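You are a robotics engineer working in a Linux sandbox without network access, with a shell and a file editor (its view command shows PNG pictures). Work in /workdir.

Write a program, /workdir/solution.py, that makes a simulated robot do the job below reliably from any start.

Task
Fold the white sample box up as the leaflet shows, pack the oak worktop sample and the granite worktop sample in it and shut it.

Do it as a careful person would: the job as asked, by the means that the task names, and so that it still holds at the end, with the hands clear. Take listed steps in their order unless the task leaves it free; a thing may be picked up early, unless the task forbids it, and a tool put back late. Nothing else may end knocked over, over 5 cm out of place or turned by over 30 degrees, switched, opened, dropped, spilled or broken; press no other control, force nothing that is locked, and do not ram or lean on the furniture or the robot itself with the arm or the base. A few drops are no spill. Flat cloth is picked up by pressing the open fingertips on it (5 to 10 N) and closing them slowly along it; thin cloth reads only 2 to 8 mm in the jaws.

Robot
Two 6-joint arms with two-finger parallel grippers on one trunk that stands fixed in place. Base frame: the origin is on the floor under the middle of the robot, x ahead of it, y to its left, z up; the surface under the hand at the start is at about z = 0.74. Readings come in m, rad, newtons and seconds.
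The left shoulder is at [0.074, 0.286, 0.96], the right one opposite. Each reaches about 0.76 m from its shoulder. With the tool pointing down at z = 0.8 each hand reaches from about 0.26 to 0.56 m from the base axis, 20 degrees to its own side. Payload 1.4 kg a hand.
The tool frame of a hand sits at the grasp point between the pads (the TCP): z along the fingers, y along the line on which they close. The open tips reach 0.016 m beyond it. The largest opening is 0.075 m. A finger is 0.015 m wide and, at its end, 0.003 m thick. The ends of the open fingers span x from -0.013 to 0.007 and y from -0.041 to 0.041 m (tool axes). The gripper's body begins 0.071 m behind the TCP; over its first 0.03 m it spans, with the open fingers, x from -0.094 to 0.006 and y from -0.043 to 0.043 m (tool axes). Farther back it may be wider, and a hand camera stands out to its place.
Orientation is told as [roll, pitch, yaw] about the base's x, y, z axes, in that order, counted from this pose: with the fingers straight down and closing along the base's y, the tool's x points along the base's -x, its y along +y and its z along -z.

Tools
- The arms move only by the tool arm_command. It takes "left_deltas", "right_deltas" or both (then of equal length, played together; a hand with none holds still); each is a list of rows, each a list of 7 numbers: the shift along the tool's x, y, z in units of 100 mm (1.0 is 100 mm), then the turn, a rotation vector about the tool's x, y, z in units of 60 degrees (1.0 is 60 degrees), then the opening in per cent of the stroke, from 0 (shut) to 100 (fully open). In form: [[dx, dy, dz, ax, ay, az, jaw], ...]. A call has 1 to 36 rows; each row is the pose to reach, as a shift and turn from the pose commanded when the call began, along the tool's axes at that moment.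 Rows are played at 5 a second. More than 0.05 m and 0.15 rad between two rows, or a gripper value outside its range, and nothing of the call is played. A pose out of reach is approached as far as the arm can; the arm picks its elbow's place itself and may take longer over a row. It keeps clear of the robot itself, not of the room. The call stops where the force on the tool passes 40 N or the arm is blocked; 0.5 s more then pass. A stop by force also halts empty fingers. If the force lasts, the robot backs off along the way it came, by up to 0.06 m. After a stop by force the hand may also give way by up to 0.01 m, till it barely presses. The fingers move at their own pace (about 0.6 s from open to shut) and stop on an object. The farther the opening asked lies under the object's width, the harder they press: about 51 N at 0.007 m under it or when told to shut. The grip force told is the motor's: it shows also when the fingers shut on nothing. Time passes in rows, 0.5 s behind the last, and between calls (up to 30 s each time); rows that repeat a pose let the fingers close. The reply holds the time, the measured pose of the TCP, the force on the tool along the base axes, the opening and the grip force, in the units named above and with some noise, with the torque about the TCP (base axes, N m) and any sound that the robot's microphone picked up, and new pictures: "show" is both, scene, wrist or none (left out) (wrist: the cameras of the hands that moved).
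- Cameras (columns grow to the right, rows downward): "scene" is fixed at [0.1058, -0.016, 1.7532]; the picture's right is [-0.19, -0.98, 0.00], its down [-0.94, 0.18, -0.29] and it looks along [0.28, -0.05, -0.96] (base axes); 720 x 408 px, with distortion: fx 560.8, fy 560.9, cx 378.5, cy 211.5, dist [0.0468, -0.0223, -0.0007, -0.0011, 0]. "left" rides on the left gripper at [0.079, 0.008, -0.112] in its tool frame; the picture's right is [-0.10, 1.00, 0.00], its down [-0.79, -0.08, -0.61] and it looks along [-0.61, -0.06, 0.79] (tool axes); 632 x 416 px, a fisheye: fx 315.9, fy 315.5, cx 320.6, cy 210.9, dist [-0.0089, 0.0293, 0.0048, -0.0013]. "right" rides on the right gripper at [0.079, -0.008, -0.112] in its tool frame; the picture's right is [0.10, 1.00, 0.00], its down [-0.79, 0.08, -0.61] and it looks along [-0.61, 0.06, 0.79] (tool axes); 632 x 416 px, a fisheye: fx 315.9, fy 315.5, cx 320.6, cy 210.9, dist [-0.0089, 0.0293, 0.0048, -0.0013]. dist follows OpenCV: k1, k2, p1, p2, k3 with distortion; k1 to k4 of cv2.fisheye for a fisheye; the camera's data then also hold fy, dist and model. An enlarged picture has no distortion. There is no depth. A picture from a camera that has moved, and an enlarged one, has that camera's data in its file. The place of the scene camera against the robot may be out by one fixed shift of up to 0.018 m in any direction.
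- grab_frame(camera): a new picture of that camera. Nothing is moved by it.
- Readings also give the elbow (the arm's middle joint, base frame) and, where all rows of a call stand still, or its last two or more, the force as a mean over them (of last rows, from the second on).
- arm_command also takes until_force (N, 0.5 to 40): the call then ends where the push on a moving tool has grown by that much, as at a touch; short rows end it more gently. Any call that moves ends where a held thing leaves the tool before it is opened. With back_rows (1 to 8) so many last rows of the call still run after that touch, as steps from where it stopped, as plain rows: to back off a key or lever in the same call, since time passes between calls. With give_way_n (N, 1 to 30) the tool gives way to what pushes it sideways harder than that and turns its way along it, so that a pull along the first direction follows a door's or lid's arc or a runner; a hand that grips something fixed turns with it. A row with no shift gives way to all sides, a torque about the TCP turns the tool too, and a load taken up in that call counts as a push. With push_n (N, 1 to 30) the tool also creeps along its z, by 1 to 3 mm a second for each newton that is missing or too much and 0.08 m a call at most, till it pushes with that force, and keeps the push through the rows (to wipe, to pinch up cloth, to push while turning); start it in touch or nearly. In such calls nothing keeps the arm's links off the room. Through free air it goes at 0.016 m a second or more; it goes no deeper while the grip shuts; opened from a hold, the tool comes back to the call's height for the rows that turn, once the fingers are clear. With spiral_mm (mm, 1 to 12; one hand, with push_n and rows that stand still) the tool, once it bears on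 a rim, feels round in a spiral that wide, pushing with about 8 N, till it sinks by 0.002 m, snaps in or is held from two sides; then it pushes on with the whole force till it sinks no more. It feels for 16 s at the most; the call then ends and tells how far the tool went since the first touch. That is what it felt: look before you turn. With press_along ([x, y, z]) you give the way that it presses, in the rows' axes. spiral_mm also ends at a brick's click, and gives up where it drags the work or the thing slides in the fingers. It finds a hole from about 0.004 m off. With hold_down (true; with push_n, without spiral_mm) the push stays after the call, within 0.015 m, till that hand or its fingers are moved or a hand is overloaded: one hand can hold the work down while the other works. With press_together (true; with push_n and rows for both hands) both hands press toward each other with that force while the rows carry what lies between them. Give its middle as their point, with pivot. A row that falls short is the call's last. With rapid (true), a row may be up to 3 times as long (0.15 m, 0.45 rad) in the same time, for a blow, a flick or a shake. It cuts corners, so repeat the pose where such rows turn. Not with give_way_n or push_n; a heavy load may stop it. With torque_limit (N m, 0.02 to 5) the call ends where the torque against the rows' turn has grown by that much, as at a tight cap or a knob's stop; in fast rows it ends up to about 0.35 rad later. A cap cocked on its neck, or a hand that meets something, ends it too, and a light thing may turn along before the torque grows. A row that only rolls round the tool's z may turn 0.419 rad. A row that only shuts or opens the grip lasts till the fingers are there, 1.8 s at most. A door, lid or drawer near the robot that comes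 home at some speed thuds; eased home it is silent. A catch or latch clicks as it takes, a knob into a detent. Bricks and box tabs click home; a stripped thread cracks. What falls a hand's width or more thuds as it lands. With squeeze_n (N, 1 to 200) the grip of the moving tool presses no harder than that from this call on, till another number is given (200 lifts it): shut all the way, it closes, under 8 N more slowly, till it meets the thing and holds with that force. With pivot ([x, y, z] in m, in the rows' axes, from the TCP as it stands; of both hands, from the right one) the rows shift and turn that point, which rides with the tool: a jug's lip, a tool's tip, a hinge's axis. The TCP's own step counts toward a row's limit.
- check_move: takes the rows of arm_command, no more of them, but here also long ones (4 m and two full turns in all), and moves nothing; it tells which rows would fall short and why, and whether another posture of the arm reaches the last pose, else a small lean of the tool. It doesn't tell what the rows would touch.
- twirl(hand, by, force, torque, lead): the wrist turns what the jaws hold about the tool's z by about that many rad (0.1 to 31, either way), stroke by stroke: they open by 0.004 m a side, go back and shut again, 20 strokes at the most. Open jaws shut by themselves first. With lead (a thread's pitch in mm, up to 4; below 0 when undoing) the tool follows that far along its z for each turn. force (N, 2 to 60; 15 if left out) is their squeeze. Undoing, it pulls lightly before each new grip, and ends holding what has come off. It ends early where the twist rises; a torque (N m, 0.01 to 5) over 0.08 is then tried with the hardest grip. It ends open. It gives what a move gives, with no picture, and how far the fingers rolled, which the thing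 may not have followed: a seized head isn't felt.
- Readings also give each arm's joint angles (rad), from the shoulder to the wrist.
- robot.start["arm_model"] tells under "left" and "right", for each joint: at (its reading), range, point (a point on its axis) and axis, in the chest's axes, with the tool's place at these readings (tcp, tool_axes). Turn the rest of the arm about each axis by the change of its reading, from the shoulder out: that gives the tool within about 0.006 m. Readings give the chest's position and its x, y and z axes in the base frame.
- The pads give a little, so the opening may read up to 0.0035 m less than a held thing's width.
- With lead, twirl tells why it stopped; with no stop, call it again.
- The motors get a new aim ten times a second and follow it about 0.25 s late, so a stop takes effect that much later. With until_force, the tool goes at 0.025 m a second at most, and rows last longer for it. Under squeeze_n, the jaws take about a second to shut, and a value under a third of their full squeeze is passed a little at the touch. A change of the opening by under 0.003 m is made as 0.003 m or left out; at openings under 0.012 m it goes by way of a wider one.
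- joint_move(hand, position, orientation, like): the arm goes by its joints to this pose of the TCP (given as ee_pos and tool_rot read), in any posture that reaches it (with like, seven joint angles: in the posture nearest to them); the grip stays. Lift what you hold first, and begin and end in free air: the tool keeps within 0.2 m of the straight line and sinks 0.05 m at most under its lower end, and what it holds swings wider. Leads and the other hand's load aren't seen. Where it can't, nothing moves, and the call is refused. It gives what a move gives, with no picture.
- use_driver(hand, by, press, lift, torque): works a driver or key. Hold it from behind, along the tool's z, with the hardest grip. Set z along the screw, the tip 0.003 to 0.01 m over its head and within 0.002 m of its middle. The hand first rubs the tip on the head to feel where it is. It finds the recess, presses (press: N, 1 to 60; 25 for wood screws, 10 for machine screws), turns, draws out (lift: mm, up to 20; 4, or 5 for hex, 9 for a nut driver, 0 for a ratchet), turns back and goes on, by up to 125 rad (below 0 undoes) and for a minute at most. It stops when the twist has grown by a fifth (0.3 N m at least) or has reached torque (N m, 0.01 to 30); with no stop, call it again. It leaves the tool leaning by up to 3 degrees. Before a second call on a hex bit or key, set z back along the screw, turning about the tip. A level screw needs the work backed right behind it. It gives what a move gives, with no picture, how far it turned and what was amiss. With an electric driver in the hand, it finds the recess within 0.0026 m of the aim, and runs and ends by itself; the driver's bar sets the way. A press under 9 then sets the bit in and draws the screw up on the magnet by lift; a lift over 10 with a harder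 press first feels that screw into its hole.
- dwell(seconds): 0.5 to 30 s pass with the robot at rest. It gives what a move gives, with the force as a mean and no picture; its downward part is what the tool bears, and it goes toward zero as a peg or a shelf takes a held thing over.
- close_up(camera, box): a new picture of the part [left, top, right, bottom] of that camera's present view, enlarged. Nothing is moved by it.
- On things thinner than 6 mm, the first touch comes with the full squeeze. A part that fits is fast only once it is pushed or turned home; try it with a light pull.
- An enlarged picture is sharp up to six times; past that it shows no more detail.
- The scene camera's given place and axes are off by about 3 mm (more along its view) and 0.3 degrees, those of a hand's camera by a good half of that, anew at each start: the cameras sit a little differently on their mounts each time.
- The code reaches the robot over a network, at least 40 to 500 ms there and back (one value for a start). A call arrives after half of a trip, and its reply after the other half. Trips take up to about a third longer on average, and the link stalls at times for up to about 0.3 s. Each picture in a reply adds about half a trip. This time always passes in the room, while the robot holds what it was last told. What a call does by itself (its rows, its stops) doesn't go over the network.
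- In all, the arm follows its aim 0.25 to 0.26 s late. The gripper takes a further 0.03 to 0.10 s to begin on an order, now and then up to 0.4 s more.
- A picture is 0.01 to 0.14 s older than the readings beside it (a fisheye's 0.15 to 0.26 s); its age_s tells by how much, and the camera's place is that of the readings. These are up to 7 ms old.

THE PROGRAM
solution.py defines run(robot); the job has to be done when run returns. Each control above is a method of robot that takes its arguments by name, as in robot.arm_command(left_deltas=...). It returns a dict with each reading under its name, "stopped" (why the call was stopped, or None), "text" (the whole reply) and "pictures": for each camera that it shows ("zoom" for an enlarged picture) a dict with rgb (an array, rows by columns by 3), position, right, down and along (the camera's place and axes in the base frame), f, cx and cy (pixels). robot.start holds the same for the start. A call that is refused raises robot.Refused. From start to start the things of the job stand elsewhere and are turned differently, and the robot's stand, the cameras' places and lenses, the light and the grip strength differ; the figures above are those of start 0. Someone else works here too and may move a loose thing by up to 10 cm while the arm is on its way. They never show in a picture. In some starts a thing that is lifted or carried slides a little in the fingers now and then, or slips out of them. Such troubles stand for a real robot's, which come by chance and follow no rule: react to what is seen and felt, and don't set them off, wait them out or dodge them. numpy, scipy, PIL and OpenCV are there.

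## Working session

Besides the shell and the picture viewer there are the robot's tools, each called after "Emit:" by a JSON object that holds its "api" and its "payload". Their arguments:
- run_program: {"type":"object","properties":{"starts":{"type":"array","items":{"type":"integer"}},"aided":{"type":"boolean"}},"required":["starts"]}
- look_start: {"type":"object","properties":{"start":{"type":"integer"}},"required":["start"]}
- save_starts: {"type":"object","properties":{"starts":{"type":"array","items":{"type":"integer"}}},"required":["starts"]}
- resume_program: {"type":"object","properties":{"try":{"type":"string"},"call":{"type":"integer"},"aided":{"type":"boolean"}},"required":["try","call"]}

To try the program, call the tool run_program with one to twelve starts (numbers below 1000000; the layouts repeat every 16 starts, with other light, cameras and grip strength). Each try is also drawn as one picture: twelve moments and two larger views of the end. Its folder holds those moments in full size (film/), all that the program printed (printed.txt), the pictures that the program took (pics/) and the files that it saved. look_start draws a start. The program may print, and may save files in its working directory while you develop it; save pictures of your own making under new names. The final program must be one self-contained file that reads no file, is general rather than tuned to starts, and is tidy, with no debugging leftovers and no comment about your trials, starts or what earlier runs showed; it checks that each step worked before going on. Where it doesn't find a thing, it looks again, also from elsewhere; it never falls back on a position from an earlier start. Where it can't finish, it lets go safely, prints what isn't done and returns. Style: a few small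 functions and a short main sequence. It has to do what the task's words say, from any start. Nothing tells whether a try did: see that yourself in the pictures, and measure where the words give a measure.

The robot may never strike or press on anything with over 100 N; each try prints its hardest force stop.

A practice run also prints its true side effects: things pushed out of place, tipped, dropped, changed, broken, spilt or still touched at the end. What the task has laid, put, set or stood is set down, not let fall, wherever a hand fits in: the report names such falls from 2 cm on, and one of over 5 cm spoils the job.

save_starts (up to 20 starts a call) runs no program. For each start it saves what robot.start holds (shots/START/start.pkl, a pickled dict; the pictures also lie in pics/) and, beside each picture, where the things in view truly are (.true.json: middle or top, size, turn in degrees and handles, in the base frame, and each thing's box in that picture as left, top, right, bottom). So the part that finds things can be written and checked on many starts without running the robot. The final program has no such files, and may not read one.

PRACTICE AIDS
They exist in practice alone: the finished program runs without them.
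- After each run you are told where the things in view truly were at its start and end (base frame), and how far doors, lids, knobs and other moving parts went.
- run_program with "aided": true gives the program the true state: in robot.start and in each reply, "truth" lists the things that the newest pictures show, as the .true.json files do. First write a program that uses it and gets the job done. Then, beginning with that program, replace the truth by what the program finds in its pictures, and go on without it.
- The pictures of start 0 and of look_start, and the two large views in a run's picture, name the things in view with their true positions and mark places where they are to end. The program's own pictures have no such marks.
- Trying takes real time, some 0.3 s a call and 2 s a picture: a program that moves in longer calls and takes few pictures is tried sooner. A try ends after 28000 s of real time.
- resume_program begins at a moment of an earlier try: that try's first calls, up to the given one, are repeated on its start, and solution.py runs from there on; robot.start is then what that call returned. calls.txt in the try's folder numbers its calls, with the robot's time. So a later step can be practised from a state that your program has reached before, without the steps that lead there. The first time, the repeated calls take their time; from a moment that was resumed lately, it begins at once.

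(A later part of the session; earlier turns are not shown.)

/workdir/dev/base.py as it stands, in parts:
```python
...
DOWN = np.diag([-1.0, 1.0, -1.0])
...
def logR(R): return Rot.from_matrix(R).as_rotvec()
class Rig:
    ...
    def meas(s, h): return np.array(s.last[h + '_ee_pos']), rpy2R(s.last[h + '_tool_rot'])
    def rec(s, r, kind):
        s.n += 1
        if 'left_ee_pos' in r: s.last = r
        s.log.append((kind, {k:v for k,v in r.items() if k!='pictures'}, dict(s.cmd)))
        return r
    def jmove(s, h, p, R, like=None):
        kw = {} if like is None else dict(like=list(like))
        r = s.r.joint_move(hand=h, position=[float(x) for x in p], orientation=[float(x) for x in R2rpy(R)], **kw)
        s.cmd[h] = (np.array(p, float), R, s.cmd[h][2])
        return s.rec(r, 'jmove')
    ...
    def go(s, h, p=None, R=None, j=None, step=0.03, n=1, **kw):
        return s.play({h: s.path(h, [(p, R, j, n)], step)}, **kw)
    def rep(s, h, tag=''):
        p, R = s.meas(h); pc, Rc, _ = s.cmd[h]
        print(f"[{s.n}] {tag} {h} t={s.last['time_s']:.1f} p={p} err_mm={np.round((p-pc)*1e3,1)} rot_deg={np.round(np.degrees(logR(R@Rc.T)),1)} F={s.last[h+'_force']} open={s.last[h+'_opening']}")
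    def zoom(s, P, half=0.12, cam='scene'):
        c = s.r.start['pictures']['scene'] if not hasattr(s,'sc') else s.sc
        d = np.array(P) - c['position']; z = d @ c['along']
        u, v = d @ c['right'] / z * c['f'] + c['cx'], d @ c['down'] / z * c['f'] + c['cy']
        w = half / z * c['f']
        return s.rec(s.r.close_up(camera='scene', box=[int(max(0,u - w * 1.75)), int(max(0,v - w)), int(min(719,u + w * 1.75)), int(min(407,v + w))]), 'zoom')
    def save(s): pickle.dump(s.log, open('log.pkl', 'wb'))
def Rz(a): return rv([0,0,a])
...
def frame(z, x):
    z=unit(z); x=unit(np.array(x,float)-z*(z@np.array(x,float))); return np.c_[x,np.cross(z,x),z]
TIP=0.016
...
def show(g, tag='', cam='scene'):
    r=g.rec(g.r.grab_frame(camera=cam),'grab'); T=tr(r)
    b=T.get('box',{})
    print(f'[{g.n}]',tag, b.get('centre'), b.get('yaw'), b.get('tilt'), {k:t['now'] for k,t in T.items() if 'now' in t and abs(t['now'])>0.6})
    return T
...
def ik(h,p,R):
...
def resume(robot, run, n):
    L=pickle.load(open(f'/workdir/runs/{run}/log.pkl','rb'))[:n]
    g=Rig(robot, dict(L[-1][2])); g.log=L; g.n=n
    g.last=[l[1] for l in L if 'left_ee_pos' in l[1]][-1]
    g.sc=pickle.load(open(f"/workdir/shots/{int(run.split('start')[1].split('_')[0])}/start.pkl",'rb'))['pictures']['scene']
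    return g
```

View /tmp/a.png

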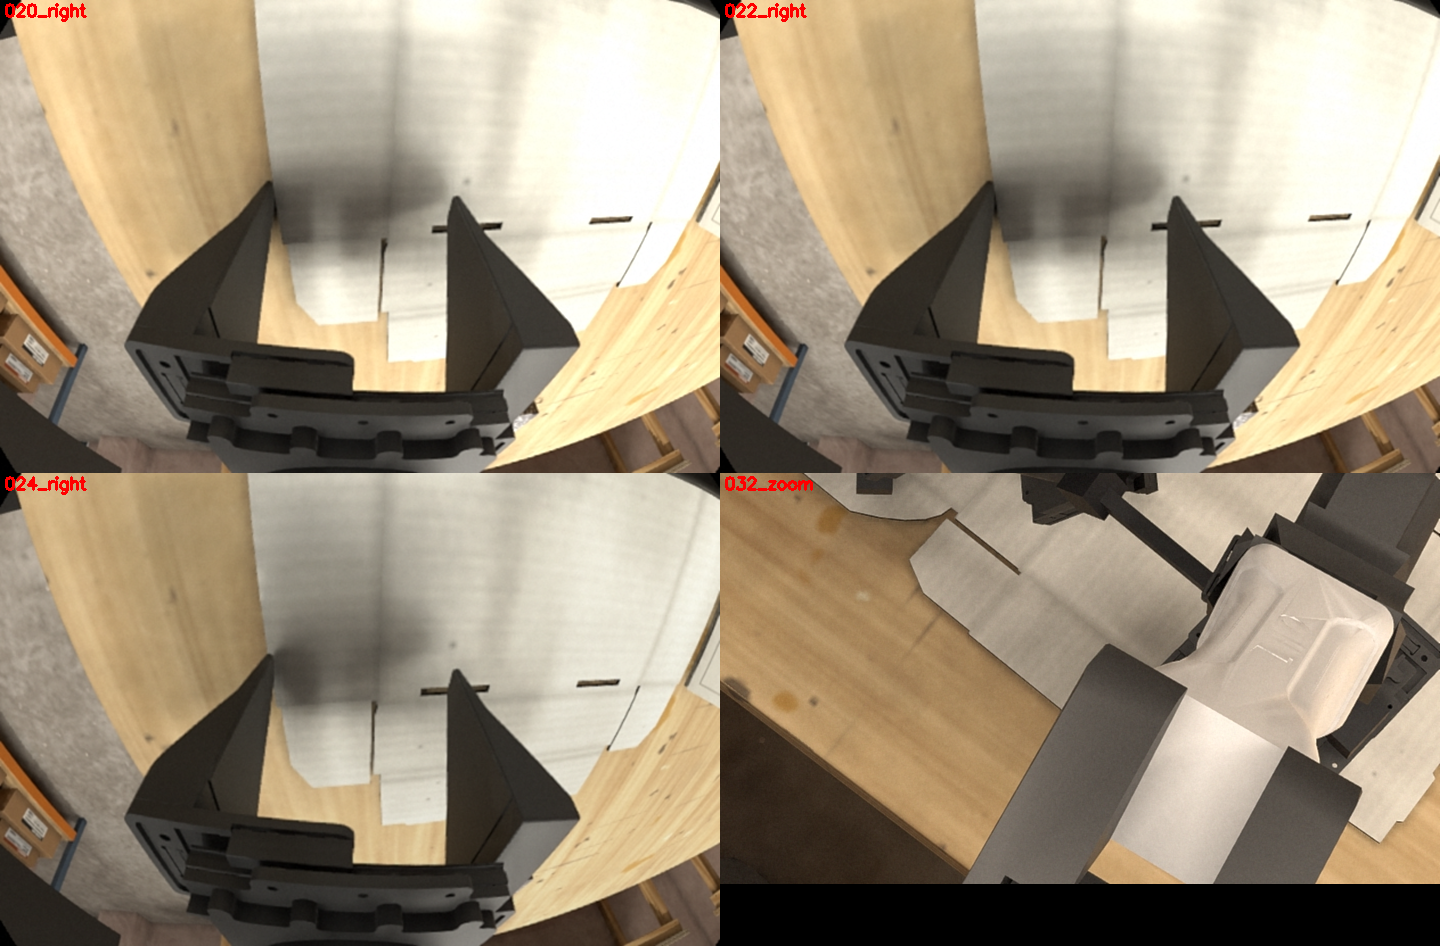

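```bash
cd /workdir/dev; cat > e4.py <<'E'
def run(robot):
    g = Rig(robot)
    C=np.array([0.435,-0.031,0.74]);B=Rz(np.radians(4))
    W=lambda x,y,z: C+B@np.array([x,y,z])
    RL=B@frame([0.0,-0.35,-1],[0,1,0])
    tl=lambda x,y,z: W(x,y,z)-RL[:,2]*TIP
    print(ik('left',tl(0.04,0.03,0),RL))
    g.jmove('right',[0.33,-0.3,0.9],DOWN)
    g.jmove('left',tl(0.04,0.03,0.05),RL)
    g.go('left',tl(0.04,0.03,0.005),n=2); g.rep('left')
    g.go('left',n=8,push_n=10,hold_down=True,press_along=[float(x) for x in RL.T@[0,0,-1]]); g.rep('left'); print(g.last['text'][:300])
    RR=B@frame([0.1,0.1,-1],[0,1,0])
    f=np.array([0,0.0375,TIP]); 
    if (B.T@RR)[0,1]>0: f[1]*=-1
    tip=lambda x,y,z: W(x,y,z)-RR@f
    print(ik('right',tip(-0.15,-0.05,0.06),RR))
    g.jmove('right',tip(-0.145,-0.04,0.06),RR)
    for z in (0.015,0.003,-0.004):
        g.go('right',tip(-0.145,-0.04,z),n=2); g.rep('right',f'z={z}')
    show(g,cam='right')
    for x in (-0.13,-0.11):
        g.go('right',tip(x,-0.04,-0.002),n=2); g.rep('right',f'x={x}')
    show(g,cam='right')
    for x,z in ((-0.11,0.01),(-0.11,0.02),(-0.11,0.03),(-0.1,0.038),(-0.088,0.038)):
        g.go('right',tip(x,-0.04,z),n=2); g.rep('right',f'{x,z}'); show(g,cam='right')
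    g.zoom(W(-0.1,0,0))
    g.go('right',tip(-0.145,-0.04,0.06),n=2); show(g,'released',cam='right')
    g.rec(robot.dwell(seconds=5),'dwell'); show(g,'later',cam='right')
    g.zoom(W(-0.1,0,0))
    g.save()
E
cat base.py e4.py > ../solution.py
```

```text
(no output)
```

Emit:
{"api": "run_program", "payload": {"starts": [8], "aided": true}}

```text
start 8: the program ran to its end; ended at 27 s after 28 calls; force stops 0; side effects: sample box is still touched; picture: runs/007_start8/film.png
truly, at the start (base frame, m): white sample box middle [0.435, -0.031, 0.741], turned 4.0 degrees; oak worktop sample middle [0.518, 0.355, 0.75], turned 154.0 degrees; white sample box inside top [0.435, -0.03, 0.743], turned 4.0 degrees; granite worktop sample middle [0.533, -0.407, 0.75], turned 36.0 degrees; white sample box left lid wing middle [0.321, 0.162, 0.741], turned to 0.0 degrees (shut 90.0, open 0.0); white sample box left front ear middle [0.331, -0.141, 0.741], turned to -0.0 degrees (shut 90.0, open 0.0); white sample box lid middle [0.421, 0.165, 0.741], turned to 0.0 degrees (shut 90.0, open 0.0); white sample box lid flap middle [0.415, 0.257, 0.741], turned to 0.0 degrees (shut 90.0, open 0.0); white sample box inner wall middle [0.446, -0.188, 0.741], turned to 0.0 degrees (shut 90.0, open 0.0); white sample box wall top middle [0.444, -0.16, 0.741], turned to -0.0 degrees (shut 90.0, open 0.0); white sample box left back ear middle [0.317, 0.061, 0.741], turned to 0.0 degrees (shut 90.0, open 0.0); white sample box back wall middle [0.428, 0.07, 0.741], turned to -0.0 degrees (shut 90.0, open 0.0); white sample box front wall middle [0.442, -0.132, 0.741], turned to -0.0 degrees (shut 90.0, open 0.0); white sample box left side middle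 [0.324, -0.039, 0.741], turned to 0.0 degrees (shut 90.0, open 0.0); white sample box right lid wing middle [0.521, 0.176, 0.741], turned to 0.0 degrees (shut 90.0, open 0.0); white sample box right back ear middle [0.539, 0.077, 0.741], turned to 0.0 degrees (shut 90.0, open 0.0)
truly, at the end (base frame, m): white sample box middle [0.436, -0.032, 0.741], turned 4.0 degrees; oak worktop sample middle [0.518, 0.355, 0.75], turned 154.0 degrees; white sample box inside top [0.436, -0.03, 0.743], turned 4.0 degrees; granite worktop sample middle [0.533, -0.407, 0.75], turned 36.0 degrees; white sample box right side middle [0.547, -0.024, 0.741], turned to 0.0 degrees (shut 90.0, open 0.0); white sample box back wall middle [0.428, 0.069, 0.741], turned to 0.1 degrees (shut 90.0, open 0.0); white sample box left side middle [0.325, -0.04, 0.742], turned to 1.0 degrees (shut 90.0, open 0.0); white sample box left front ear middle [0.333, -0.142, 0.742], turned to -0.0 degrees (shut 90.0, open 0.0); white sample box right back ear middle [0.539, 0.077, 0.742], turned to 0.0 degrees (shut 90.0, open 0.0); white sample box front wall middle [0.443, -0.133, 0.742], turned to -0.0 degrees (shut 90.0, open 0.0); white sample box right front ear middle [0.554, -0.126, 0.742], turned to -0.0 degrees (shut 90.0, open 0.0); white sample box wall top middle [0.446, -0.161, 0.742], turned to -0.0 degrees (shut 90.0, open 0.0); white sample box left back ear middle [0.318, 0.06, 0.742], turned to 0.0 degrees (shut 90.0, open 0.0); white sample box lid middle [0.421, 0.165, 0.742], turned to -0.0 degrees (shut 90.0, open 0.0); white sample box inner wall middle [0.448, -0.188, 0.742], turned to -0.0 degrees (shut 90.0, open 0.0); white sample box right lid wing middle [0.521, 0.175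, 0.742], turned to 0.0 degrees (shut 90.0, open 0.0)
truly, parts that move: white sample box left lid wing turns from 90 (shut) to 0 (open) degrees: 0 at the start, 0 to 0 on the way, 0 at the end; white sample box left front ear turns from 90 (shut) to 0 (open) degrees: -0 at the start, -0 to -0 on the way, -0 at the end; white sample box lid turns from 90 (shut) to 0 (open) degrees: 0 at the start, 0 to 0 on the way, -0 at the end; white sample box lid flap turns from 90 (shut) to 0 (open) degrees: 0 at the start, 0 to 0 on the way, 0 at the end; white sample box inner wall turns from 90 (shut) to 0 (open) degrees: 0 at the start, 0 to 0 on the way, -0 at the end; white sample box wall top turns from 90 (shut) to 0 (open) degrees: -0 at the start, -0 to -0 on the way, -0 at the end; white sample box left back ear turns from 90 (shut) to 0 (open) degrees: 0 at the start, 0 to 0 on the way, 0 at the end; white sample box back wall turns from 90 (shut) to 0 (open) degrees: -0 at the start, -0 to 0.1 on the way, 0.1 at the end
[-0.5969  1.0418 -0.4185  0.7343 -0.2626  0.8759]
[3]  left t=3.4 p=[0.4747 0.0063 0.7674] err_mm=[ 2.3 -0.7  7.3] rot_deg=[-0.1 -0.6  0.1] F=[0.7, -0.4, 2.1] open=0.075
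[4]  left t=5.6 p=[0.4752 0.0061 0.7616] err_mm=[ 2.8 -0.9  1.5] rot_deg=[-0.3 -0.7  0.1] F=[-2.3, 3.7, 9.0] open=0.075
time_s: 5.6
left_ee_pos: [0.4752, 0.0061, 0.7616]
left_tool_rot: [0.012, -0.342, -1.503]
left_force: [-2.3, 3.7, 9.0]
left_mean force: [-1.87, 1.57, 6.02]
left_still pressing with: 10
left_ft_torque: [0.12, 0.25, -0.07]
left_opening: 0.075
left_grasp_force: 0.0
left_joint angles: [0.597, 1.03, 0.0, 
[0.5306 0.2664 0.6684 0.5028 0.0447 2.0297]
[6] z=0.015 right t=8.3 p=[ 0.3315 -0.0796  0.7783] err_mm=[2.6 0.5 3.7] rot_deg=[ 0.  -0.8  0.7] F=[2.4, 0.4, 1.3] open=0.075
[7] z=0.003 right t=9.3 p=[ 0.3316 -0.0802  0.7656] err_mm=[ 2.7 -0.1  3. ] rot_deg=[ 0.  -0.7  0.6] F=[0.8, -0.2, 2.1] open=0.075
[8] z=-0.004 right t=10.4 p=[ 0.3311 -0.0799  0.7615] err_mm=[2.2 0.2 5.9] rot_deg=[-0.1 -0.6  0.6] F=[-1.1, -3.0, 6.1] open=0.075
[9]  [0.435, -0.031, 0.741] 4.0 0 {}
[10] x=-0.13 right t=11.7 p=[ 0.3334 -0.0813  0.76  ] err_mm=[-10.5  -2.2   2.4] rot_deg=[-0.4  1.7  0.6] F=[-4.6, -2.4, 5.7] open=0.075
[11] x=-0.11 right t=12.7 p=[ 0.3388 -0.0807  0.7582] err_mm=[-25.   -3.    0.6] rot_deg=[-0.6  4.7  1.4] F=[-7.9, -1.9, 5.9] open=0.075
[12]  [0.435, -0.031, 0.741] 4.0 0 {}
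[13] (-0.11, 0.01) right t=14.0 p=[ 0.3393 -0.0808  0.7594] err_mm=[-24.5  -3.1 -10.2] rot_deg=[-0.7  4.8  1.4] F=[-5.1, -1.3, -1.5] open=0.075
[14]  [0.436, -0.032, 0.741] 4.0 0 {'left side': 0.8}
[15] (-0.11, 0.02) right t=15.3 p=[ 0.3545 -0.0777  0.7745] err_mm=[-9.3 -0.  -5.1] rot_deg=[-0.3  1.8  1. ] F=[-1.7, 0.3, -0.5] open=0.075
[16]  [0.436, -0.032, 0.741] 4.0 0 {'left side': 1.1}
[17] (-0.11, 0.03) right t=16.6 p=[ 0.3579 -0.0769  0.784 ] err_mm=[-5.9  0.8 -5.6] rot_deg=[0.1 0.9 0.8] F=[-1.1, 0.6, -3.7] open=0.075
[18]  [0.436, -0.032, 0.741] 4.0 0 {'left side': 1.1}
[19] (-0.1, 0.038) right t=17.9 p=[ 0.3698 -0.0761  0.794 ] err_mm=[-4.   0.9 -3.6] rot_deg=[0.2 0.8 0.2] F=[-1.0, -0.2, -1.1] open=0.075
[20]  [0.436, -0.032, 0.741] 4.0 0 {'left side': 1.1}
[21] (-0.088, 0.038) right t=19.2 p=[ 0.3834 -0.0754  0.7994] err_mm=[-2.4  0.7  1.8] rot_deg=[0.4 0.  0.1] F=[-5.1, -1.7, 1.9] open=0.075
[22]  [0.436, -0.032, 0.741] 4.0 0 {'left side': 1.0}
[25] released [0.436, -0.032, 0.741] 4.0 0 {'left side': 1.0}
[27] later [0.436, -0.032, 0.741] 4.0 0 {'left side': 1.0}
```

```bash
cd /workdir/dev; cat > e5.py <<'E'
def run(robot):
    g = resume(robot,'007_start8',4)
    C=np.array([0.435,-0.031,0.74]);B=Rz(np.radians(4))
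    W=lambda x,y,z: C+B@np.array([x,y,z])
    RR=B@frame([0.35,0.1,-1],[0,1,0])
    f=np.array([0,0.0375,TIP]); 
    if (B.T@RR)[0,1]>0: f[1]*=-1
    tip=lambda x,y,z: W(x,y,z)-RR@f
    def rp(t):
        p,R=g.meas('right'); print('   ',t,'tip',np.round(1e3*B.T@(p+R@f-C),1),'F',g.last['right_force'],'tilt',np.round(np.degrees(logR(R@RR.T)),1))
    print(ik('right',tip(-0.15,-0.05,0.06),RR))
    g.jmove('right',tip(-0.142,-0.04,0.06),RR)
    for z in (0.015,0.003,-0.004):
        g.go('right',tip(-0.142,-0.04,z),n=2); rp(z)
    show(g,cam='right')
    for x,z in ((-0.13,0),(-0.12,0.003),(-0.115,0.007),(-0.115,0.011),(-0.115,0.015),(-0.112,0.02),(-0.11,0.03),(-0.1,0.038),(-0.088,0.038)):
        g.go('right',tip(x,-0.04,z),n=2); rp((x,z)); show(g,cam='right')
    g.zoom(W(-0.1,0,0))
    g.go('right',tip(-0.145,-0.04,0.06),n=2); show(g,'released',cam='right')
    g.rec(robot.dwell(seconds=5),'dwell'); show(g,'later',cam='right')
    g.zoom(W(-0.1,0,0))
    g.save()
E
cat base.py e5.py > ../solution.py
```

```text
(no output)
```

Emit:
{"api": "resume_program", "payload": {"try": "007_start8", "call": 4, "aided": true}}

```text
start 8: the program crashed; ended at 6 s after 1 calls; force stops 0; side effects: sample box is still touched; picture: runs/008_start8/film.png
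truly, at the start (base frame, m): white sample box middle [0.435, -0.031, 0.741], turned 4.0 degrees; oak worktop sample middle [0.518, 0.355, 0.75], turned 154.0 degrees; white sample box inside top [0.435, -0.03, 0.743], turned 4.0 degrees; granite worktop sample middle [0.533, -0.407, 0.75], turned 36.0 degrees; white sample box left lid wing middle [0.321, 0.162, 0.741], turned to 0.0 degrees (shut 90.0, open 0.0); white sample box left front ear middle [0.331, -0.141, 0.741], turned to -0.0 degrees (shut 90.0, open 0.0); white sample box lid middle [0.421, 0.165, 0.741], turned to 0.0 degrees (shut 90.0, open 0.0); white sample box lid flap middle [0.415, 0.257, 0.741], turned to 0.0 degrees (shut 90.0, open 0.0); white sample box inner wall middle [0.446, -0.188, 0.741], turned to 0.0 degrees (shut 90.0, open 0.0); white sample box wall top middle [0.444, -0.16, 0.741], turned to -0.0 degrees (shut 90.0, open 0.0); white sample box left back ear middle [0.317, 0.061, 0.741], turned to 0.0 degrees (shut 90.0, open 0.0); white sample box back wall middle [0.428, 0.07, 0.741], turned to -0.0 degrees (shut 90.0, open 0.0); white sample box front wall middle [0.442, -0.132, 0.741], turned to -0.0 degrees (shut 90.0, open 0.0); white sample box left side middle [0.324, -0.039, 0.741], turned to 0.0 degrees (shut 90.0, open 0.0); white sample box right lid wing middle [0.521, 0.176, 0.741], turned to 0.0 degrees (shut 90.0, open 0.0); white sample box right back ear middle [0.539, 0.077, 0.741], turned to 0.0 degrees (shut 90.0, open 0.0)
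truly, at the end (base frame, m): white sample box middle [0.435, -0.031, 0.741], turned 4.0 degrees; oak worktop sample middle [0.518, 0.355, 0.75], turned 154.0 degrees; white sample box inside top [0.435, -0.03, 0.743], turned 4.0 degrees; granite worktop sample middle [0.533, -0.407, 0.75], turned 36.0 degrees; white sample box right side middle [0.546, -0.024, 0.741], turned to 0.0 degrees (shut 90.0, open 0.0); white sample box back wall middle [0.428, 0.07, 0.741], turned to 0.0 degrees (shut 90.0, open 0.0); white sample box right back ear middle [0.539, 0.077, 0.741], turned to 0.0 degrees (shut 90.0, open 0.0); white sample box front wall middle [0.442, -0.132, 0.741], turned to -0.0 degrees (shut 90.0, open 0.0); white sample box right front ear middle [0.553, -0.126, 0.742], turned to -0.0 degrees (shut 90.0, open 0.0); white sample box left side middle [0.324, -0.039, 0.741], turned to 0.0 degrees (shut 90.0, open 0.0); white sample box wall top middle [0.444, -0.16, 0.742], turned to -0.0 degrees (shut 90.0, open 0.0); white sample box left back ear middle [0.317, 0.061, 0.741], turned to 0.0 degrees (shut 90.0, open 0.0); white sample box lid middle [0.421, 0.165, 0.742], turned to -0.0 degrees (shut 90.0, open 0.0); white sample box right lid wing middle [0.521, 0.176, 0.742], turned to 0.0 degrees (shut 90.0, open 0.0); white sample box inner wall middle [0.446, -0.188, 0.742], turned to -0.0 degrees (shut 90.0, open 0.0); white sample box left front ear middle [0.331, -0.141, 0.742], turned to -0.0 degrees (shut 90.0, open 0.0)
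truly, parts that move: white sample box left lid wing turns from 90 (shut) to 0 (open) degrees: 0 at the start, 0 to 0 on the way, 0 at the end; white sample box left front ear turns from 90 (shut) to 0 (open) degrees: -0 at the start, -0 to -0 on the way, -0 at the end; white sample box lid turns from 90 (shut) to 0 (open) degrees: 0 at the start, 0 to 0 on the way, -0 at the end; white sample box lid flap turns from 90 (shut) to 0 (open) degrees: 0 at the start, 0 to 0 on the way, 0 at the end; white sample box inner wall turns from 90 (shut) to 0 (open) degrees: 0 at the start, 0 to 0 on the way, -0 at the end; white sample box wall top turns from 90 (shut) to 0 (open) degrees: -0 at the start, -0 to -0 on the way, -0 at the end; white sample box left back ear turns from 90 (shut) to 0 (open) degrees: 0 at the start, 0 to 0 on the way, 0 at the end; white sample box back wall turns from 90 (shut) to 0 (open) degrees: -0 at the start, -0 to -0 on the way, 0 at the end
[ 0.6084  0.1052  0.8905  0.2369 -0.0881  2.0783]
Traceback (most recent call last):
  File "solution.py", line 113, in run
    g.jmove('right',tip(-0.142,-0.04,0.06),RR)
    ~~~~~~~^^^^^^^^^^^^^^^^^^^^^^^^^^^^^^^^^^^
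  File "solution.py", line 21, in jmove
    r = s.r.joint_move(hand=h, position=[float(x) for x in p], orientation=[float(x) for x in R2rpy(R)], **kw)
Refused: it found no way there; nothing moved
```

```bash
cd /workdir/dev; sed -i 's/RR=B@frame(\[0.35,0.1,-1\],\[0,1,0\])/RR=B@frame([0.3,0.1,-1],[0,-1,0])/' e5.py; cat base.py e5.py > ../solution.py
```

```text
(no output)
```

Emit:
{"api": "resume_program", "payload": {"try": "007_start8", "call": 4, "aided": true}}

```text
start 8: the program ran to its end; ended at 30 s after 29 calls; force stops 0; side effects: sample box is still touched; picture: runs/009_start8/film.png
truly, at the start (base frame, m): white sample box middle [0.435, -0.031, 0.741], turned 4.0 degrees; oak worktop sample middle [0.518, 0.355, 0.75], turned 154.0 degrees; white sample box inside top [0.435, -0.03, 0.743], turned 4.0 degrees; granite worktop sample middle [0.533, -0.407, 0.75], turned 36.0 degrees; white sample box left lid wing middle [0.321, 0.162, 0.741], turned to 0.0 degrees (shut 90.0, open 0.0); white sample box left front ear middle [0.331, -0.141, 0.741], turned to -0.0 degrees (shut 90.0, open 0.0); white sample box lid middle [0.421, 0.165, 0.741], turned to 0.0 degrees (shut 90.0, open 0.0); white sample box lid flap middle [0.415, 0.257, 0.741], turned to 0.0 degrees (shut 90.0, open 0.0); white sample box inner wall middle [0.446, -0.188, 0.741], turned to 0.0 degrees (shut 90.0, open 0.0); white sample box wall top middle [0.444, -0.16, 0.741], turned to -0.0 degrees (shut 90.0, open 0.0); white sample box left back ear middle [0.317, 0.061, 0.741], turned to 0.0 degrees (shut 90.0, open 0.0); white sample box back wall middle [0.428, 0.07, 0.741], turned to -0.0 degrees (shut 90.0, open 0.0); white sample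 box front wall middle [0.442, -0.132, 0.741], turned to -0.0 degrees (shut 90.0, open 0.0); white sample box left side middle [0.324, -0.039, 0.741], turned to 0.0 degrees (shut 90.0, open 0.0); white sample box right lid wing middle [0.521, 0.176, 0.741], turned to 0.0 degrees (shut 90.0, open 0.0); white sample box right back ear middle [0.539, 0.077, 0.741], turned to 0.0 degrees (shut 90.0, open 0.0)
truly, at the end (base frame, m): white sample box middle [0.435, -0.032, 0.741], turned 4.0 degrees; oak worktop sample middle [0.518, 0.355, 0.75], turned 154.0 degrees; white sample box inside top [0.435, -0.03, 0.743], turned 4.0 degrees; granite worktop sample middle [0.533, -0.407, 0.75], turned 36.0 degrees; white sample box right side middle [0.546, -0.024, 0.741], turned to 0.0 degrees (shut 90.0, open 0.0); white sample box back wall middle [0.428, 0.07, 0.741], turned to 0.0 degrees (shut 90.0, open 0.0); white sample box left side middle [0.324, -0.039, 0.741], turned to 0.0 degrees (shut 90.0, open 0.0); white sample box right back ear middle [0.539, 0.077, 0.741], turned to 0.0 degrees (shut 90.0, open 0.0); white sample box left front ear middle [0.331, -0.141, 0.742], turned to -0.0 degrees (shut 90.0, open 0.0); white sample box front wall middle [0.442, -0.133, 0.741], turned to -0.0 degrees (shut 90.0, open 0.0); white sample box right front ear middle [0.553, -0.126, 0.742], turned to -0.0 degrees (shut 90.0, open 0.0); white sample box wall top middle [0.444, -0.16, 0.742], turned to -0.0 degrees (shut 90.0, open 0.0); white sample box left back ear middle [0.317, 0.061, 0.742], turned to 0.0 degrees (shut 90.0, open 0.0); white sample box lid middle [0.421, 0.165, 0.741], turned to -0.0 degrees (shut 90.0, open 0.0); white sample box right lid wing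 middle [0.522, 0.175, 0.741], turned to 0.0 degrees (shut 90.0, open 0.0); white sample box inner wall middle [0.446, -0.188, 0.742], turned to -0.0 degrees (shut 90.0, open 0.0)
truly, parts that move: white sample box left lid wing turns from 90 (shut) to 0 (open) degrees: 0 at the start, 0 to 0 on the way, 0 at the end; white sample box left front ear turns from 90 (shut) to 0 (open) degrees: -0 at the start, -0 to -0 on the way, -0 at the end; white sample box lid turns from 90 (shut) to 0 (open) degrees: 0 at the start, 0 to 0 on the way, -0 at the end; white sample box lid flap turns from 90 (shut) to 0 (open) degrees: 0 at the start, 0 to 0 on the way, 0 at the end; white sample box inner wall turns from 90 (shut) to 0 (open) degrees: 0 at the start, 0 to 0 on the way, -0 at the end; white sample box wall top turns from 90 (shut) to 0 (open) degrees: -0 at the start, -0 to -0 on the way, -0 at the end; white sample box left back ear turns from 90 (shut) to 0 (open) degrees: 0 at the start, 0 to 0 on the way, 0 at the end; white sample box back wall turns from 90 (shut) to 0 (open) degrees: -0 at the start, -0 to -0 on the way, 0 at the end
[ 0.8399  0.2831  0.6124  0.3977 -0.1311 -0.8331]
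    0.015 tip [-142.   -36.6   18.3] F [-1.7, -1.6, 2.4] tilt [0.7 0.  0. ]
    0.003 tip [-141.7  -36.7    6.4] F [0.0, 0.1, 1.6] tilt [ 0.7  0.  -0.1]
    -0.004 tip [-141.4  -36.8    1.6] F [-1.1, -0.5, 3.7] tilt [0.5 0.  0. ]
[9]  [0.435, -0.031, 0.741] 4.0 0 {}
    (-0.13, 0) tip [-136.4  -39.2    1.8] F [-3.4, -1.5, 1.0] tilt [0.3 1.  0. ]
[11]  [0.435, -0.031, 0.741] 4.0 0 {}
    (-0.12, 0.003) tip [-133.1  -41.7    2. ] F [-3.7, -2.1, -0.5] tilt [-0.5  2.1  0.2]
[13]  [0.435, -0.031, 0.741] 4.0 0 {}
    (-0.115, 0.007) tip [-124.4  -42.7    5.7] F [-1.5, 0.7, -0.7] tilt [-0.4  1.7 -0. ]
[15]  [0.435, -0.031, 0.741] 4.0 0 {}
    (-0.115, 0.011) tip [-120.1  -39.7    7.2] F [-1.3, -0.3, -1.9] tilt [0.1 0.8 0. ]
[17]  [0.435, -0.031, 0.741] 4.0 0 {}
    (-0.115, 0.015) tip [-121.1  -40.7    8.8] F [-1.1, 0.2, -2.0] tilt [-0.1  1.1  0. ]
[19]  [0.435, -0.031, 0.741] 4.0 0 {}
    (-0.112, 0.02) tip [-118.1  -40.1   14.1] F [-0.4, 0.9, -1.9] tilt [-0.1  1.1  0.1]
[21]  [0.435, -0.031, 0.741] 4.0 0 {}
    (-0.11, 0.03) tip [-114.6  -39.8   24.1] F [-0.2, 0.2, -1.6] tilt [-0.2  0.9  0.1]
[23]  [0.435, -0.031, 0.741] 4.0 0 {}
    (-0.1, 0.038) tip [-104.2  -40.1   32.5] F [-0.6, -1.1, -2.2] tilt [-0.3  0.6 -0. ]
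[25]  [0.435, -0.031, 0.741] 4.0 0 {}
    (-0.088, 0.038) tip [-93.1 -39.4  39.3] F [-3.8, -1.7, 0.7] tilt [-0.1  0.3  0.1]
[27]  [0.435, -0.031, 0.741] 4.0 0 {}
[30] released [0.435, -0.031, 0.741] 4.0 0 {}
[32] later [0.435, -0.032, 0.741] 4.0 0 {}
```

```bash
cd /workdir/dev; python3 - <<'E'
s=open('e5.py').read()
s=s.replace("resume(robot,'007_start8',4)","resume(robot,'009_start8',8)")
a=s.index("    print(ik(");b=s.index("    for x,z in")
s=s[:a]+s[b:]
s=s.replace("((-0.13,0),(-0.12,0.003),(-0.115,0.007),(-0.115,0.011),(-0.115,0.015),(-0.112,0.02),(-0.11,0.03),(-0.1,0.038),(-0.088,0.038))","((-0.12,-0.004),(-0.105,-0.004),(-0.105,0.002),(-0.105,0.006),(-0.105,0.01),(-0.105,0.015),(-0.105,0.02),(-0.105,0.03),(-0.1,0.038),(-0.088,0.038))")
open('e5.py','w').write(s)
E
cat base.py e5.py > ../solution.py
```

```text
(no output)
```

Emit:
{"api": "resume_program", "payload": {"try": "009_start8", "call": 8, "aided": true}}

```text
start 8: the program ran to its end; ended at 31 s after 26 calls; force stops 0; side effects: sample box is still touched; picture: runs/010_start8/film.png
truly, at the start (base frame, m): white sample box middle [0.435, -0.031, 0.741], turned 4.0 degrees; oak worktop sample middle [0.518, 0.355, 0.75], turned 154.0 degrees; white sample box inside top [0.435, -0.03, 0.743], turned 4.0 degrees; granite worktop sample middle [0.533, -0.407, 0.75], turned 36.0 degrees; white sample box left lid wing middle [0.321, 0.162, 0.741], turned to 0.0 degrees (shut 90.0, open 0.0); white sample box left front ear middle [0.331, -0.141, 0.741], turned to -0.0 degrees (shut 90.0, open 0.0); white sample box lid middle [0.421, 0.165, 0.741], turned to 0.0 degrees (shut 90.0, open 0.0); white sample box lid flap middle [0.415, 0.257, 0.741], turned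 to 0.0 degrees (shut 90.0, open 0.0); white sample box inner wall middle [0.446, -0.188, 0.741], turned to 0.0 degrees (shut 90.0, open 0.0); white sample box wall top middle [0.444, -0.16, 0.741], turned to -0.0 degrees (shut 90.0, open 0.0); white sample box left back ear middle [0.317, 0.061, 0.741], turned to 0.0 degrees (shut 90.0, open 0.0); white sample box back wall middle [0.428, 0.07, 0.741], turned to -0.0 degrees (shut 90.0, open 0.0); white sample box front wall middle [0.442, -0.132, 0.741], turned to -0.0 degrees (shut 90.0, open 0.0); white sample box left side middle [0.324, -0.039, 0.741], turned to 0.0 degrees (shut 90.0, open 0.0); white sample box right lid wing middle [0.521, 0.176, 0.741], turned to 0.0 degrees (shut 90.0, open 0.0); white sample box right back ear middle [0.539, 0.077, 0.741], turned to 0.0 degrees (shut 90.0, open 0.0)
truly, at the end (base frame, m): white sample box middle [0.439, -0.033, 0.741], turned 5.0 degrees; oak worktop sample middle [0.518, 0.355, 0.75], turned 154.0 degrees; white sample box inside top [0.438, -0.031, 0.743], turned 5.0 degrees; granite worktop sample middle [0.533, -0.407, 0.75], turned 36.0 degrees; white sample box right side middle [0.549, -0.023, 0.742], turned to 0.1 degrees (shut 90.0, open 0.0); white sample box back wall middle [0.429, 0.068, 0.741], turned to 0.0 degrees (shut 90.0, open 0.0); white sample box left side middle [0.328, -0.043, 0.741], turned to 0.0 degrees (shut 90.0, open 0.0); white sample box right back ear middle [0.54, 0.077, 0.742], turned to 0.1 degrees (shut 90.0, open 0.0); white sample box left front ear middle [0.337, -0.145, 0.742], turned to -0.0 degrees (shut 90.0, open 0.0); white sample box front wall middle [0.448, -0.134, 0.742], turned to 0.1 degrees (shut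 90.0, open 0.0); white sample box right front ear middle [0.558, -0.125, 0.742], turned to -0.0 degrees (shut 90.0, open 0.0); white sample box left back ear middle [0.319, 0.057, 0.742], turned to 0.1 degrees (shut 90.0, open 0.0); white sample box wall top middle [0.45, -0.162, 0.742], turned to 0.0 degrees (shut 90.0, open 0.0); white sample box lid middle [0.421, 0.164, 0.741], turned to -0.0 degrees (shut 90.0, open 0.0); white sample box right lid wing middle [0.521, 0.176, 0.741], turned to 0.0 degrees (shut 90.0, open 0.0); white sample box inner wall middle [0.453, -0.189, 0.742], turned to 0.0 degrees (shut 90.0, open 0.0)
truly, parts that move: white sample box left lid wing turns from 90 (shut) to 0 (open) degrees: 0 at the start, 0 to 0 on the way, 0 at the end; white sample box left front ear turns from 90 (shut) to 0 (open) degrees: -0 at the start, -0 to -0 on the way, -0 at the end; white sample box lid turns from 90 (shut) to 0 (open) degrees: 0 at the start, 0 to 0 on the way, -0 at the end; white sample box lid flap turns from 90 (shut) to 0 (open) degrees: 0 at the start, 0 to 0 on the way, 0 at the end; white sample box inner wall turns from 90 (shut) to 0 (open) degrees: 0 at the start, 0 to 0 on the way, 0 at the end; white sample box wall top turns from 90 (shut) to 0 (open) degrees: -0 at the start, -0 to -0 on the way, 0 at the end; white sample box left back ear turns from 90 (shut) to 0 (open) degrees: 0 at the start, 0 to 0.1 on the way, 0.1 at the end; white sample box back wall turns from 90 (shut) to 0 (open) degrees: -0 at the start, -0 to -0 on the way, 0 at the end
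    (-0.12, -0.004) tip [-140.2  -37.7    1.3] F [-9.2, -1.3, 8.4] tilt [0.2 3.4 0.4]
[10]  [0.435, -0.031, 0.741] 4.0 0 {}
    (-0.105, -0.004) tip [-139.6  -37.9    0.9] F [-10.1, -1.0, 9.2] tilt [-0.2  6.4  0.4]
[12]  [0.435, -0.031, 0.741] 4.0 0 {}
    (-0.105, 0.002) tip [-129.1  -42.2    2.1] F [-6.3, -2.7, 2.1] tilt [-0.3  4.8  0.3]
[14]  [0.438, -0.033, 0.741] 5.0 0 {}
    (-0.105, 0.006) tip [-128.7  -43.     1.6] F [-4.5, -1.1, 0.1] tilt [-0.7  4.7  0.4]
[16]  [0.438, -0.033, 0.741] 5.0 0 {}
    (-0.105, 0.01) tip [-128.5  -43.2    1.9] F [-3.4, -0.8, -1.2] tilt [-0.7  4.7  0.4]
[18]  [0.438, -0.033, 0.741] 5.0 0 {}
    (-0.105, 0.015) tip [-120.1  -44.9    7.5] F [-0.7, 0.0, -2.5] tilt [-1.1  2.7  0.1]
[20]  [0.439, -0.033, 0.741] 5.0 0 {}
    (-0.105, 0.02) tip [-110.7  -40.1   14.1] F [0.4, 1.3, -2.5] tilt [-0.1  1.1  0. ]
[22]  [0.439, -0.033, 0.741] 5.0 0 {}
    (-0.105, 0.03) tip [-110.1  -39.7   24. ] F [-0.7, 0.4, -2.2] tilt [-0.   1.   0.1]
[24]  [0.439, -0.033, 0.741] 5.0 0 {}
    (-0.1, 0.038) tip [-105.5  -39.4   32.1] F [-1.0, -0.4, -2.0] tilt [-0.1  0.9  0.1]
[26]  [0.439, -0.033, 0.741] 5.0 0 {}
    (-0.088, 0.038) tip [-91.4 -38.2  39.5] F [-3.4, -1.6, 0.6] tilt [ 0.4  0.  -0. ]
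[28]  [0.439, -0.033, 0.741] 5.0 0 {}
[31] released [0.439, -0.033, 0.741] 5.0 0 {}
[33] later [0.439, -0.033, 0.741] 5.0 0 {}
```

```bash
cd /workdir; python3 - <<'E'
import cv2,glob,numpy as np
fs=sorted(glob.glob('runs/010_start8/pics/*right.png'));print(fs[:8])
I=[cv2.resize(cv2.imread(f)[120:230,340:460],None,fx=4,fy=4,interpolation=cv2.INTER_CUBIC) for f in fs[:6]]
cv2.imwrite('/tmp/a.png',np.vstack([np.hstack(I[:3]),np.hstack(I[3:6])]))
E
```

```text
['runs/010_start8/pics/013_right.png', 'runs/010_start8/pics/015_right.png', 'runs/010_start8/pics/017_right.png', 'runs/010_start8/pics/019_right.png', 'runs/010_start8/pics/022_right.png', 'runs/010_start8/pics/024_right.png', 'runs/010_start8/pics/026_right.png', 'runs/010_start8/pics/028_right.png']
```

View /tmp/a.png

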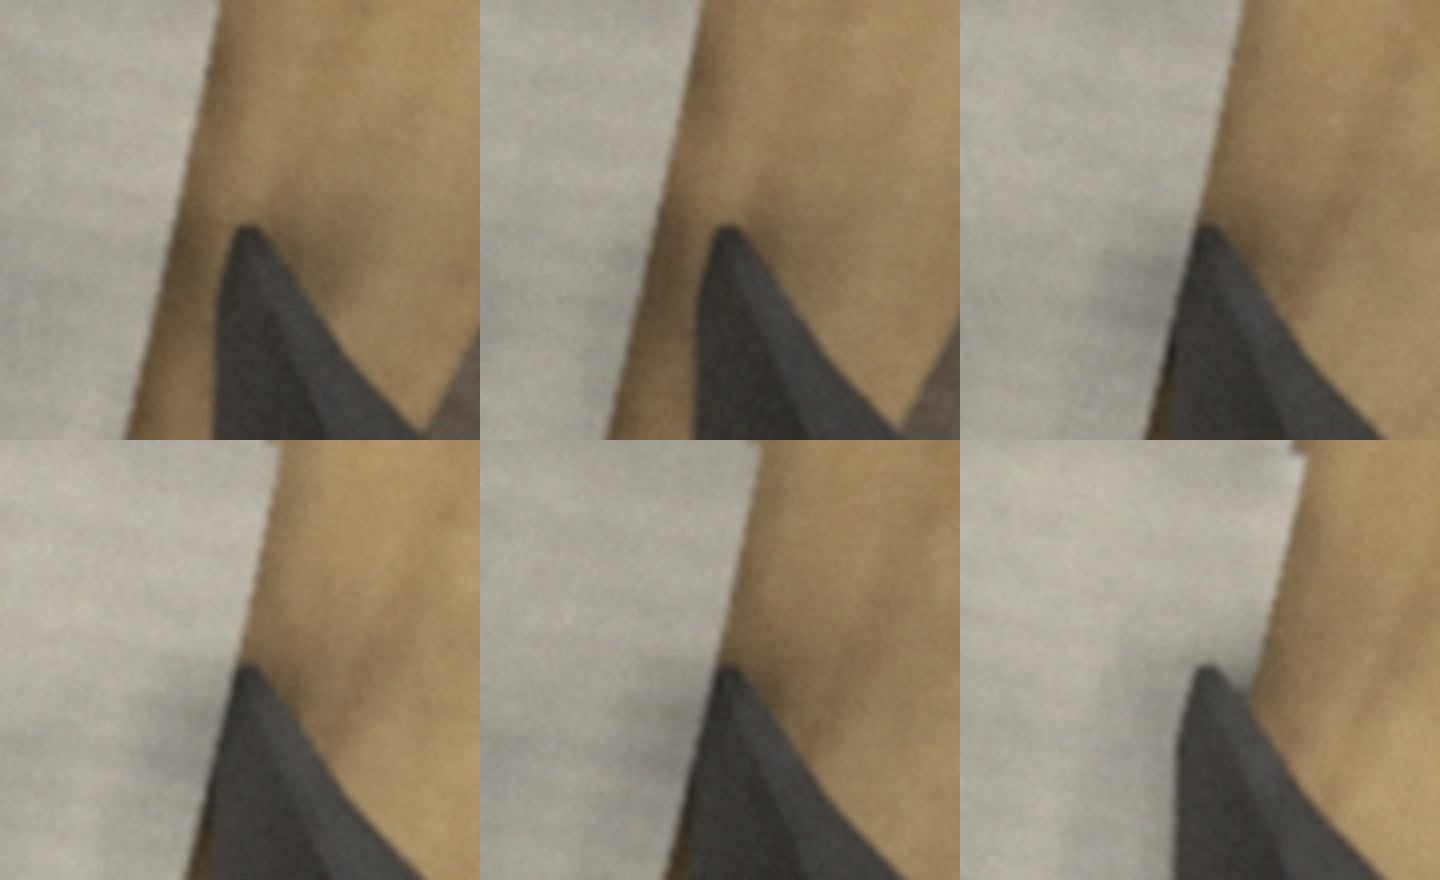

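```bash
cd /workdir/dev; cat > e6.py <<'E'
def run(robot):
    g = resume(robot,'007_start8',4)
    p,R=g.meas('left')
    g.go('left',g.cmd['left'][0]+[-0.085,0,0],step=0.01,push_n=6,press_along=[float(x) for x in R.T@[0,0,-1]]); g.rep('left')
    g.go('left',n=5,push_n=10,hold_down=True,press_along=[float(x) for x in R.T@[0,0,-1]]); g.rep('left')
    T=show(g)
    C=np.r_[T['box']['centre'][:2],0.74];B=Rz(np.radians(T['box']['yaw']))
    W=lambda x,y,z: C+B@np.array([x,y,z])
    RR=B@frame([0.3,0.1,-1],[0,-1,0])
    f=np.array([0,0.0375,TIP]); 
    if (B.T@RR)[0,1]>0: f[1]*=-1
    tip=lambda x,y,z: W(x,y,z)-RR@f
    def rp(t):
        p,R=g.meas('right'); print('   ',t,'tip',np.round(1e3*B.T@(p+R@f-C),1),'F',g.last['right_force'],'tilt',np.round(np.degrees(logR(R@RR.T)),1))
    print(ik('right',tip(-0.15,-0.04,0.06),RR))
    g.jmove('right',tip(-0.13,-0.04,0.06),RR)
    g.go('right',tip(-0.148,-0.04,0.01),n=2)
    g.go('right',tip(-0.148,-0.04,-0.022),n=2);rp('down'); show(g,cam='right')
    for x,z in ((-0.13,-0.02),(-0.122,-0.01),(-0.118,0.005),(-0.115,0.02),(-0.1,0.03),(-0.085,0.033)):
        g.go('right',tip(x,-0.04,z),n=3); rp((x,z)); show(g,cam='right')
    g.zoom(W(-0.1,0,0))
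    g.go('right',tip(-0.135,-0.04,0.02),n=2); show(g,'released',cam='right')
    g.rec(robot.dwell(seconds=5),'dwell'); show(g,'later',cam='right')
    g.zoom(W(-0.1,0,0))
    g.save()
E
cat base.py e6.py > ../solution.py
```

```text
(no output)
```

Emit:
{"api": "resume_program", "payload": {"try": "007_start8", "call": 4, "aided": true}}

```text
start 8: the program ran to its end; ended at 30 s after 25 calls; force stops 1, the hardest at 40 N; side effects: sample box is still touched; picture: runs/011_start8/film.png
truly, at the start (base frame, m): white sample box middle [0.435, -0.031, 0.741], turned 4.0 degrees; oak worktop sample middle [0.518, 0.355, 0.75], turned 154.0 degrees; white sample box inside top [0.435, -0.03, 0.743], turned 4.0 degrees; granite worktop sample middle [0.533, -0.407, 0.75], turned 36.0 degrees; white sample box left lid wing middle [0.321, 0.162, 0.741], turned to 0.0 degrees (shut 90.0, open 0.0); white sample box left front ear middle [0.331, -0.141, 0.741], turned to -0.0 degrees (shut 90.0, open 0.0); white sample box lid middle [0.421, 0.165, 0.741], turned to 0.0 degrees (shut 90.0, open 0.0); white sample box lid flap middle [0.415, 0.257, 0.741], turned to 0.0 degrees (shut 90.0, open 0.0); white sample box inner wall middle [0.446, -0.188, 0.741], turned to 0.0 degrees (shut 90.0, open 0.0); white sample box wall top middle [0.444, -0.16, 0.741], turned to -0.0 degrees (shut 90.0, open 0.0); white sample box left back ear middle [0.317, 0.061, 0.741], turned to 0.0 degrees (shut 90.0, open 0.0); white sample box back wall middle [0.428, 0.07, 0.741], turned to -0.0 degrees (shut 90.0, open 0.0); white sample box front wall middle [0.442, -0.132, 0.741], turned to -0.0 degrees (shut 90.0, open 0.0); white sample box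 left side middle [0.324, -0.039, 0.741], turned to 0.0 degrees (shut 90.0, open 0.0); white sample box right lid wing middle [0.521, 0.176, 0.741], turned to 0.0 degrees (shut 90.0, open 0.0); white sample box right back ear middle [0.539, 0.077, 0.741], turned to 0.0 degrees (shut 90.0, open 0.0)
truly, at the end (base frame, m): white sample box middle [0.407, -0.044, 0.741], turned 3.0 degrees; oak worktop sample middle [0.518, 0.355, 0.75], turned 154.0 degrees; white sample box inside top [0.407, -0.043, 0.743], turned 3.0 degrees; granite worktop sample middle [0.533, -0.407, 0.75], turned 36.0 degrees; white sample box left side middle [0.296, -0.051, 0.742], turned to 0.0 degrees (shut 90.0, open 0.0); white sample box back wall middle [0.401, 0.057, 0.741], turned to 0.0 degrees (shut 90.0, open 0.0); white sample box left front ear middle [0.303, -0.153, 0.742], turned to -0.0 degrees (shut 90.0, open 0.0); white sample box right side middle [0.518, -0.038, 0.742], turned to 0.2 degrees (shut 90.0, open 0.0); white sample box right back ear middle [0.512, 0.063, 0.742], turned to 0.2 degrees (shut 90.0, open 0.0); white sample box front wall middle [0.414, -0.146, 0.741], turned to -0.0 degrees (shut 90.0, open 0.0); white sample box left back ear middle [0.291, 0.049, 0.742], turned to 0.2 degrees (shut 90.0, open 0.0); white sample box right front ear middle [0.524, -0.14, 0.742], turned to -0.0 degrees (shut 90.0, open 0.0); white sample box wall top middle [0.415, -0.173, 0.742], turned to 0.0 degrees (shut 90.0, open 0.0); white sample box lid middle [0.396, 0.152, 0.741], turned to -0.0 degrees (shut 90.0, open 0.0); white sample box right lid wing middle [0.496, 0.162, 0.742], turned to 0.0 degrees (shut 90.0, open 0.0); white sample box inner wall middle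 [0.417, -0.201, 0.742], turned to 0.0 degrees (shut 90.0, open 0.0)
truly, parts that move: white sample box left lid wing turns from 90 (shut) to 0 (open) degrees: 0 at the start, 0 to 0 on the way, 0 at the end; white sample box left front ear turns from 90 (shut) to 0 (open) degrees: -0 at the start, -0 to -0 on the way, -0 at the end; white sample box lid turns from 90 (shut) to 0 (open) degrees: 0 at the start, 0 to 0 on the way, -0 at the end; white sample box lid flap turns from 90 (shut) to 0 (open) degrees: 0 at the start, 0 to 0 on the way, 0 at the end; white sample box inner wall turns from 90 (shut) to 0 (open) degrees: 0 at the start, 0 to 0 on the way, 0 at the end; white sample box wall top turns from 90 (shut) to 0 (open) degrees: -0 at the start, -0 to -0 on the way, 0 at the end; white sample box left back ear turns from 90 (shut) to 0 (open) degrees: 0 at the start, 0 to 0.2 on the way, 0.2 at the end; white sample box back wall turns from 90 (shut) to 0 (open) degrees: -0 at the start, -0 to -0 on the way, 0 at the end
[5]  left t=8.1 p=[ 0.4362 -0.0072  0.7663] err_mm=[ 48.8 -14.2   6.2] rot_deg=[-3.9 -9.8  0.8] F=[7.2, -0.7, 7.8] open=0.0745
[6]  left t=9.8 p=[ 0.4362 -0.007   0.7658] err_mm=[ 48.8 -14.    5.7] rot_deg=[-3.9 -9.8  0.8] F=[4.3, 0.5, 10.1] open=0.0745
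[7]  [0.405, -0.044, 0.741] 3.0 0 {}
[ 0.9184  0.2206  0.6943  0.3917 -0.1568 -0.7396]
STOPPED stopped in row 2 (right hand): the force on the tool passed its limit at 40 N (the readings are from after the stop); the commanded pose is now the measured one
    down tip [-146.5  -37.8    1.5] F [-0.3, -0.5, 2.1] tilt [ 0.7 -0.1  0.4]
[11]  [0.407, -0.044, 0.741] 3.0 0 {}
    (-0.13, -0.02) tip [-129.9  -37.6    4.3] F [-2.3, -2.2, 0.4] tilt [ 0.8 -0.5  0.3]
[13]  [0.407, -0.044, 0.741] 3.0 0 {}
    (-0.122, -0.01) tip [-123.3  -40.4    9.3] F [-0.5, 0.6, -1.2] tilt [0.  0.1 0.3]
[15]  [0.407, -0.044, 0.741] 3.0 0 {}
    (-0.118, 0.005) tip [-120.5  -40.5   23.3] F [-0.9, 0.3, -1.9] tilt [-0.2  0.1  0.2]
[17]  [0.407, -0.044, 0.741] 3.0 0 {}
    (-0.115, 0.02) tip [-116.6  -40.9   38.1] F [-0.9, -0.6, -2.7] tilt [-0.2  0.1  0.2]
[19]  [0.407, -0.044, 0.741] 3.0 0 {}
    (-0.1, 0.03) tip [-111.7  -40.2   42. ] F [-0.6, -0.3, -1.9] tilt [-0.   0.2  0.1]
[21]  [0.407, -0.044, 0.741] 3.0 0 {}
    (-0.085, 0.033) tip [-111.7  -40.2   42. ] F [-0.7, 0.1, -1.6] tilt [-0.   0.2  0.1]
[23]  [0.407, -0.044, 0.741] 3.0 0 {}
[26] released [0.407, -0.044, 0.741] 3.0 0 {}
[28] later [0.407, -0.044, 0.741] 3.0 0 {}
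```

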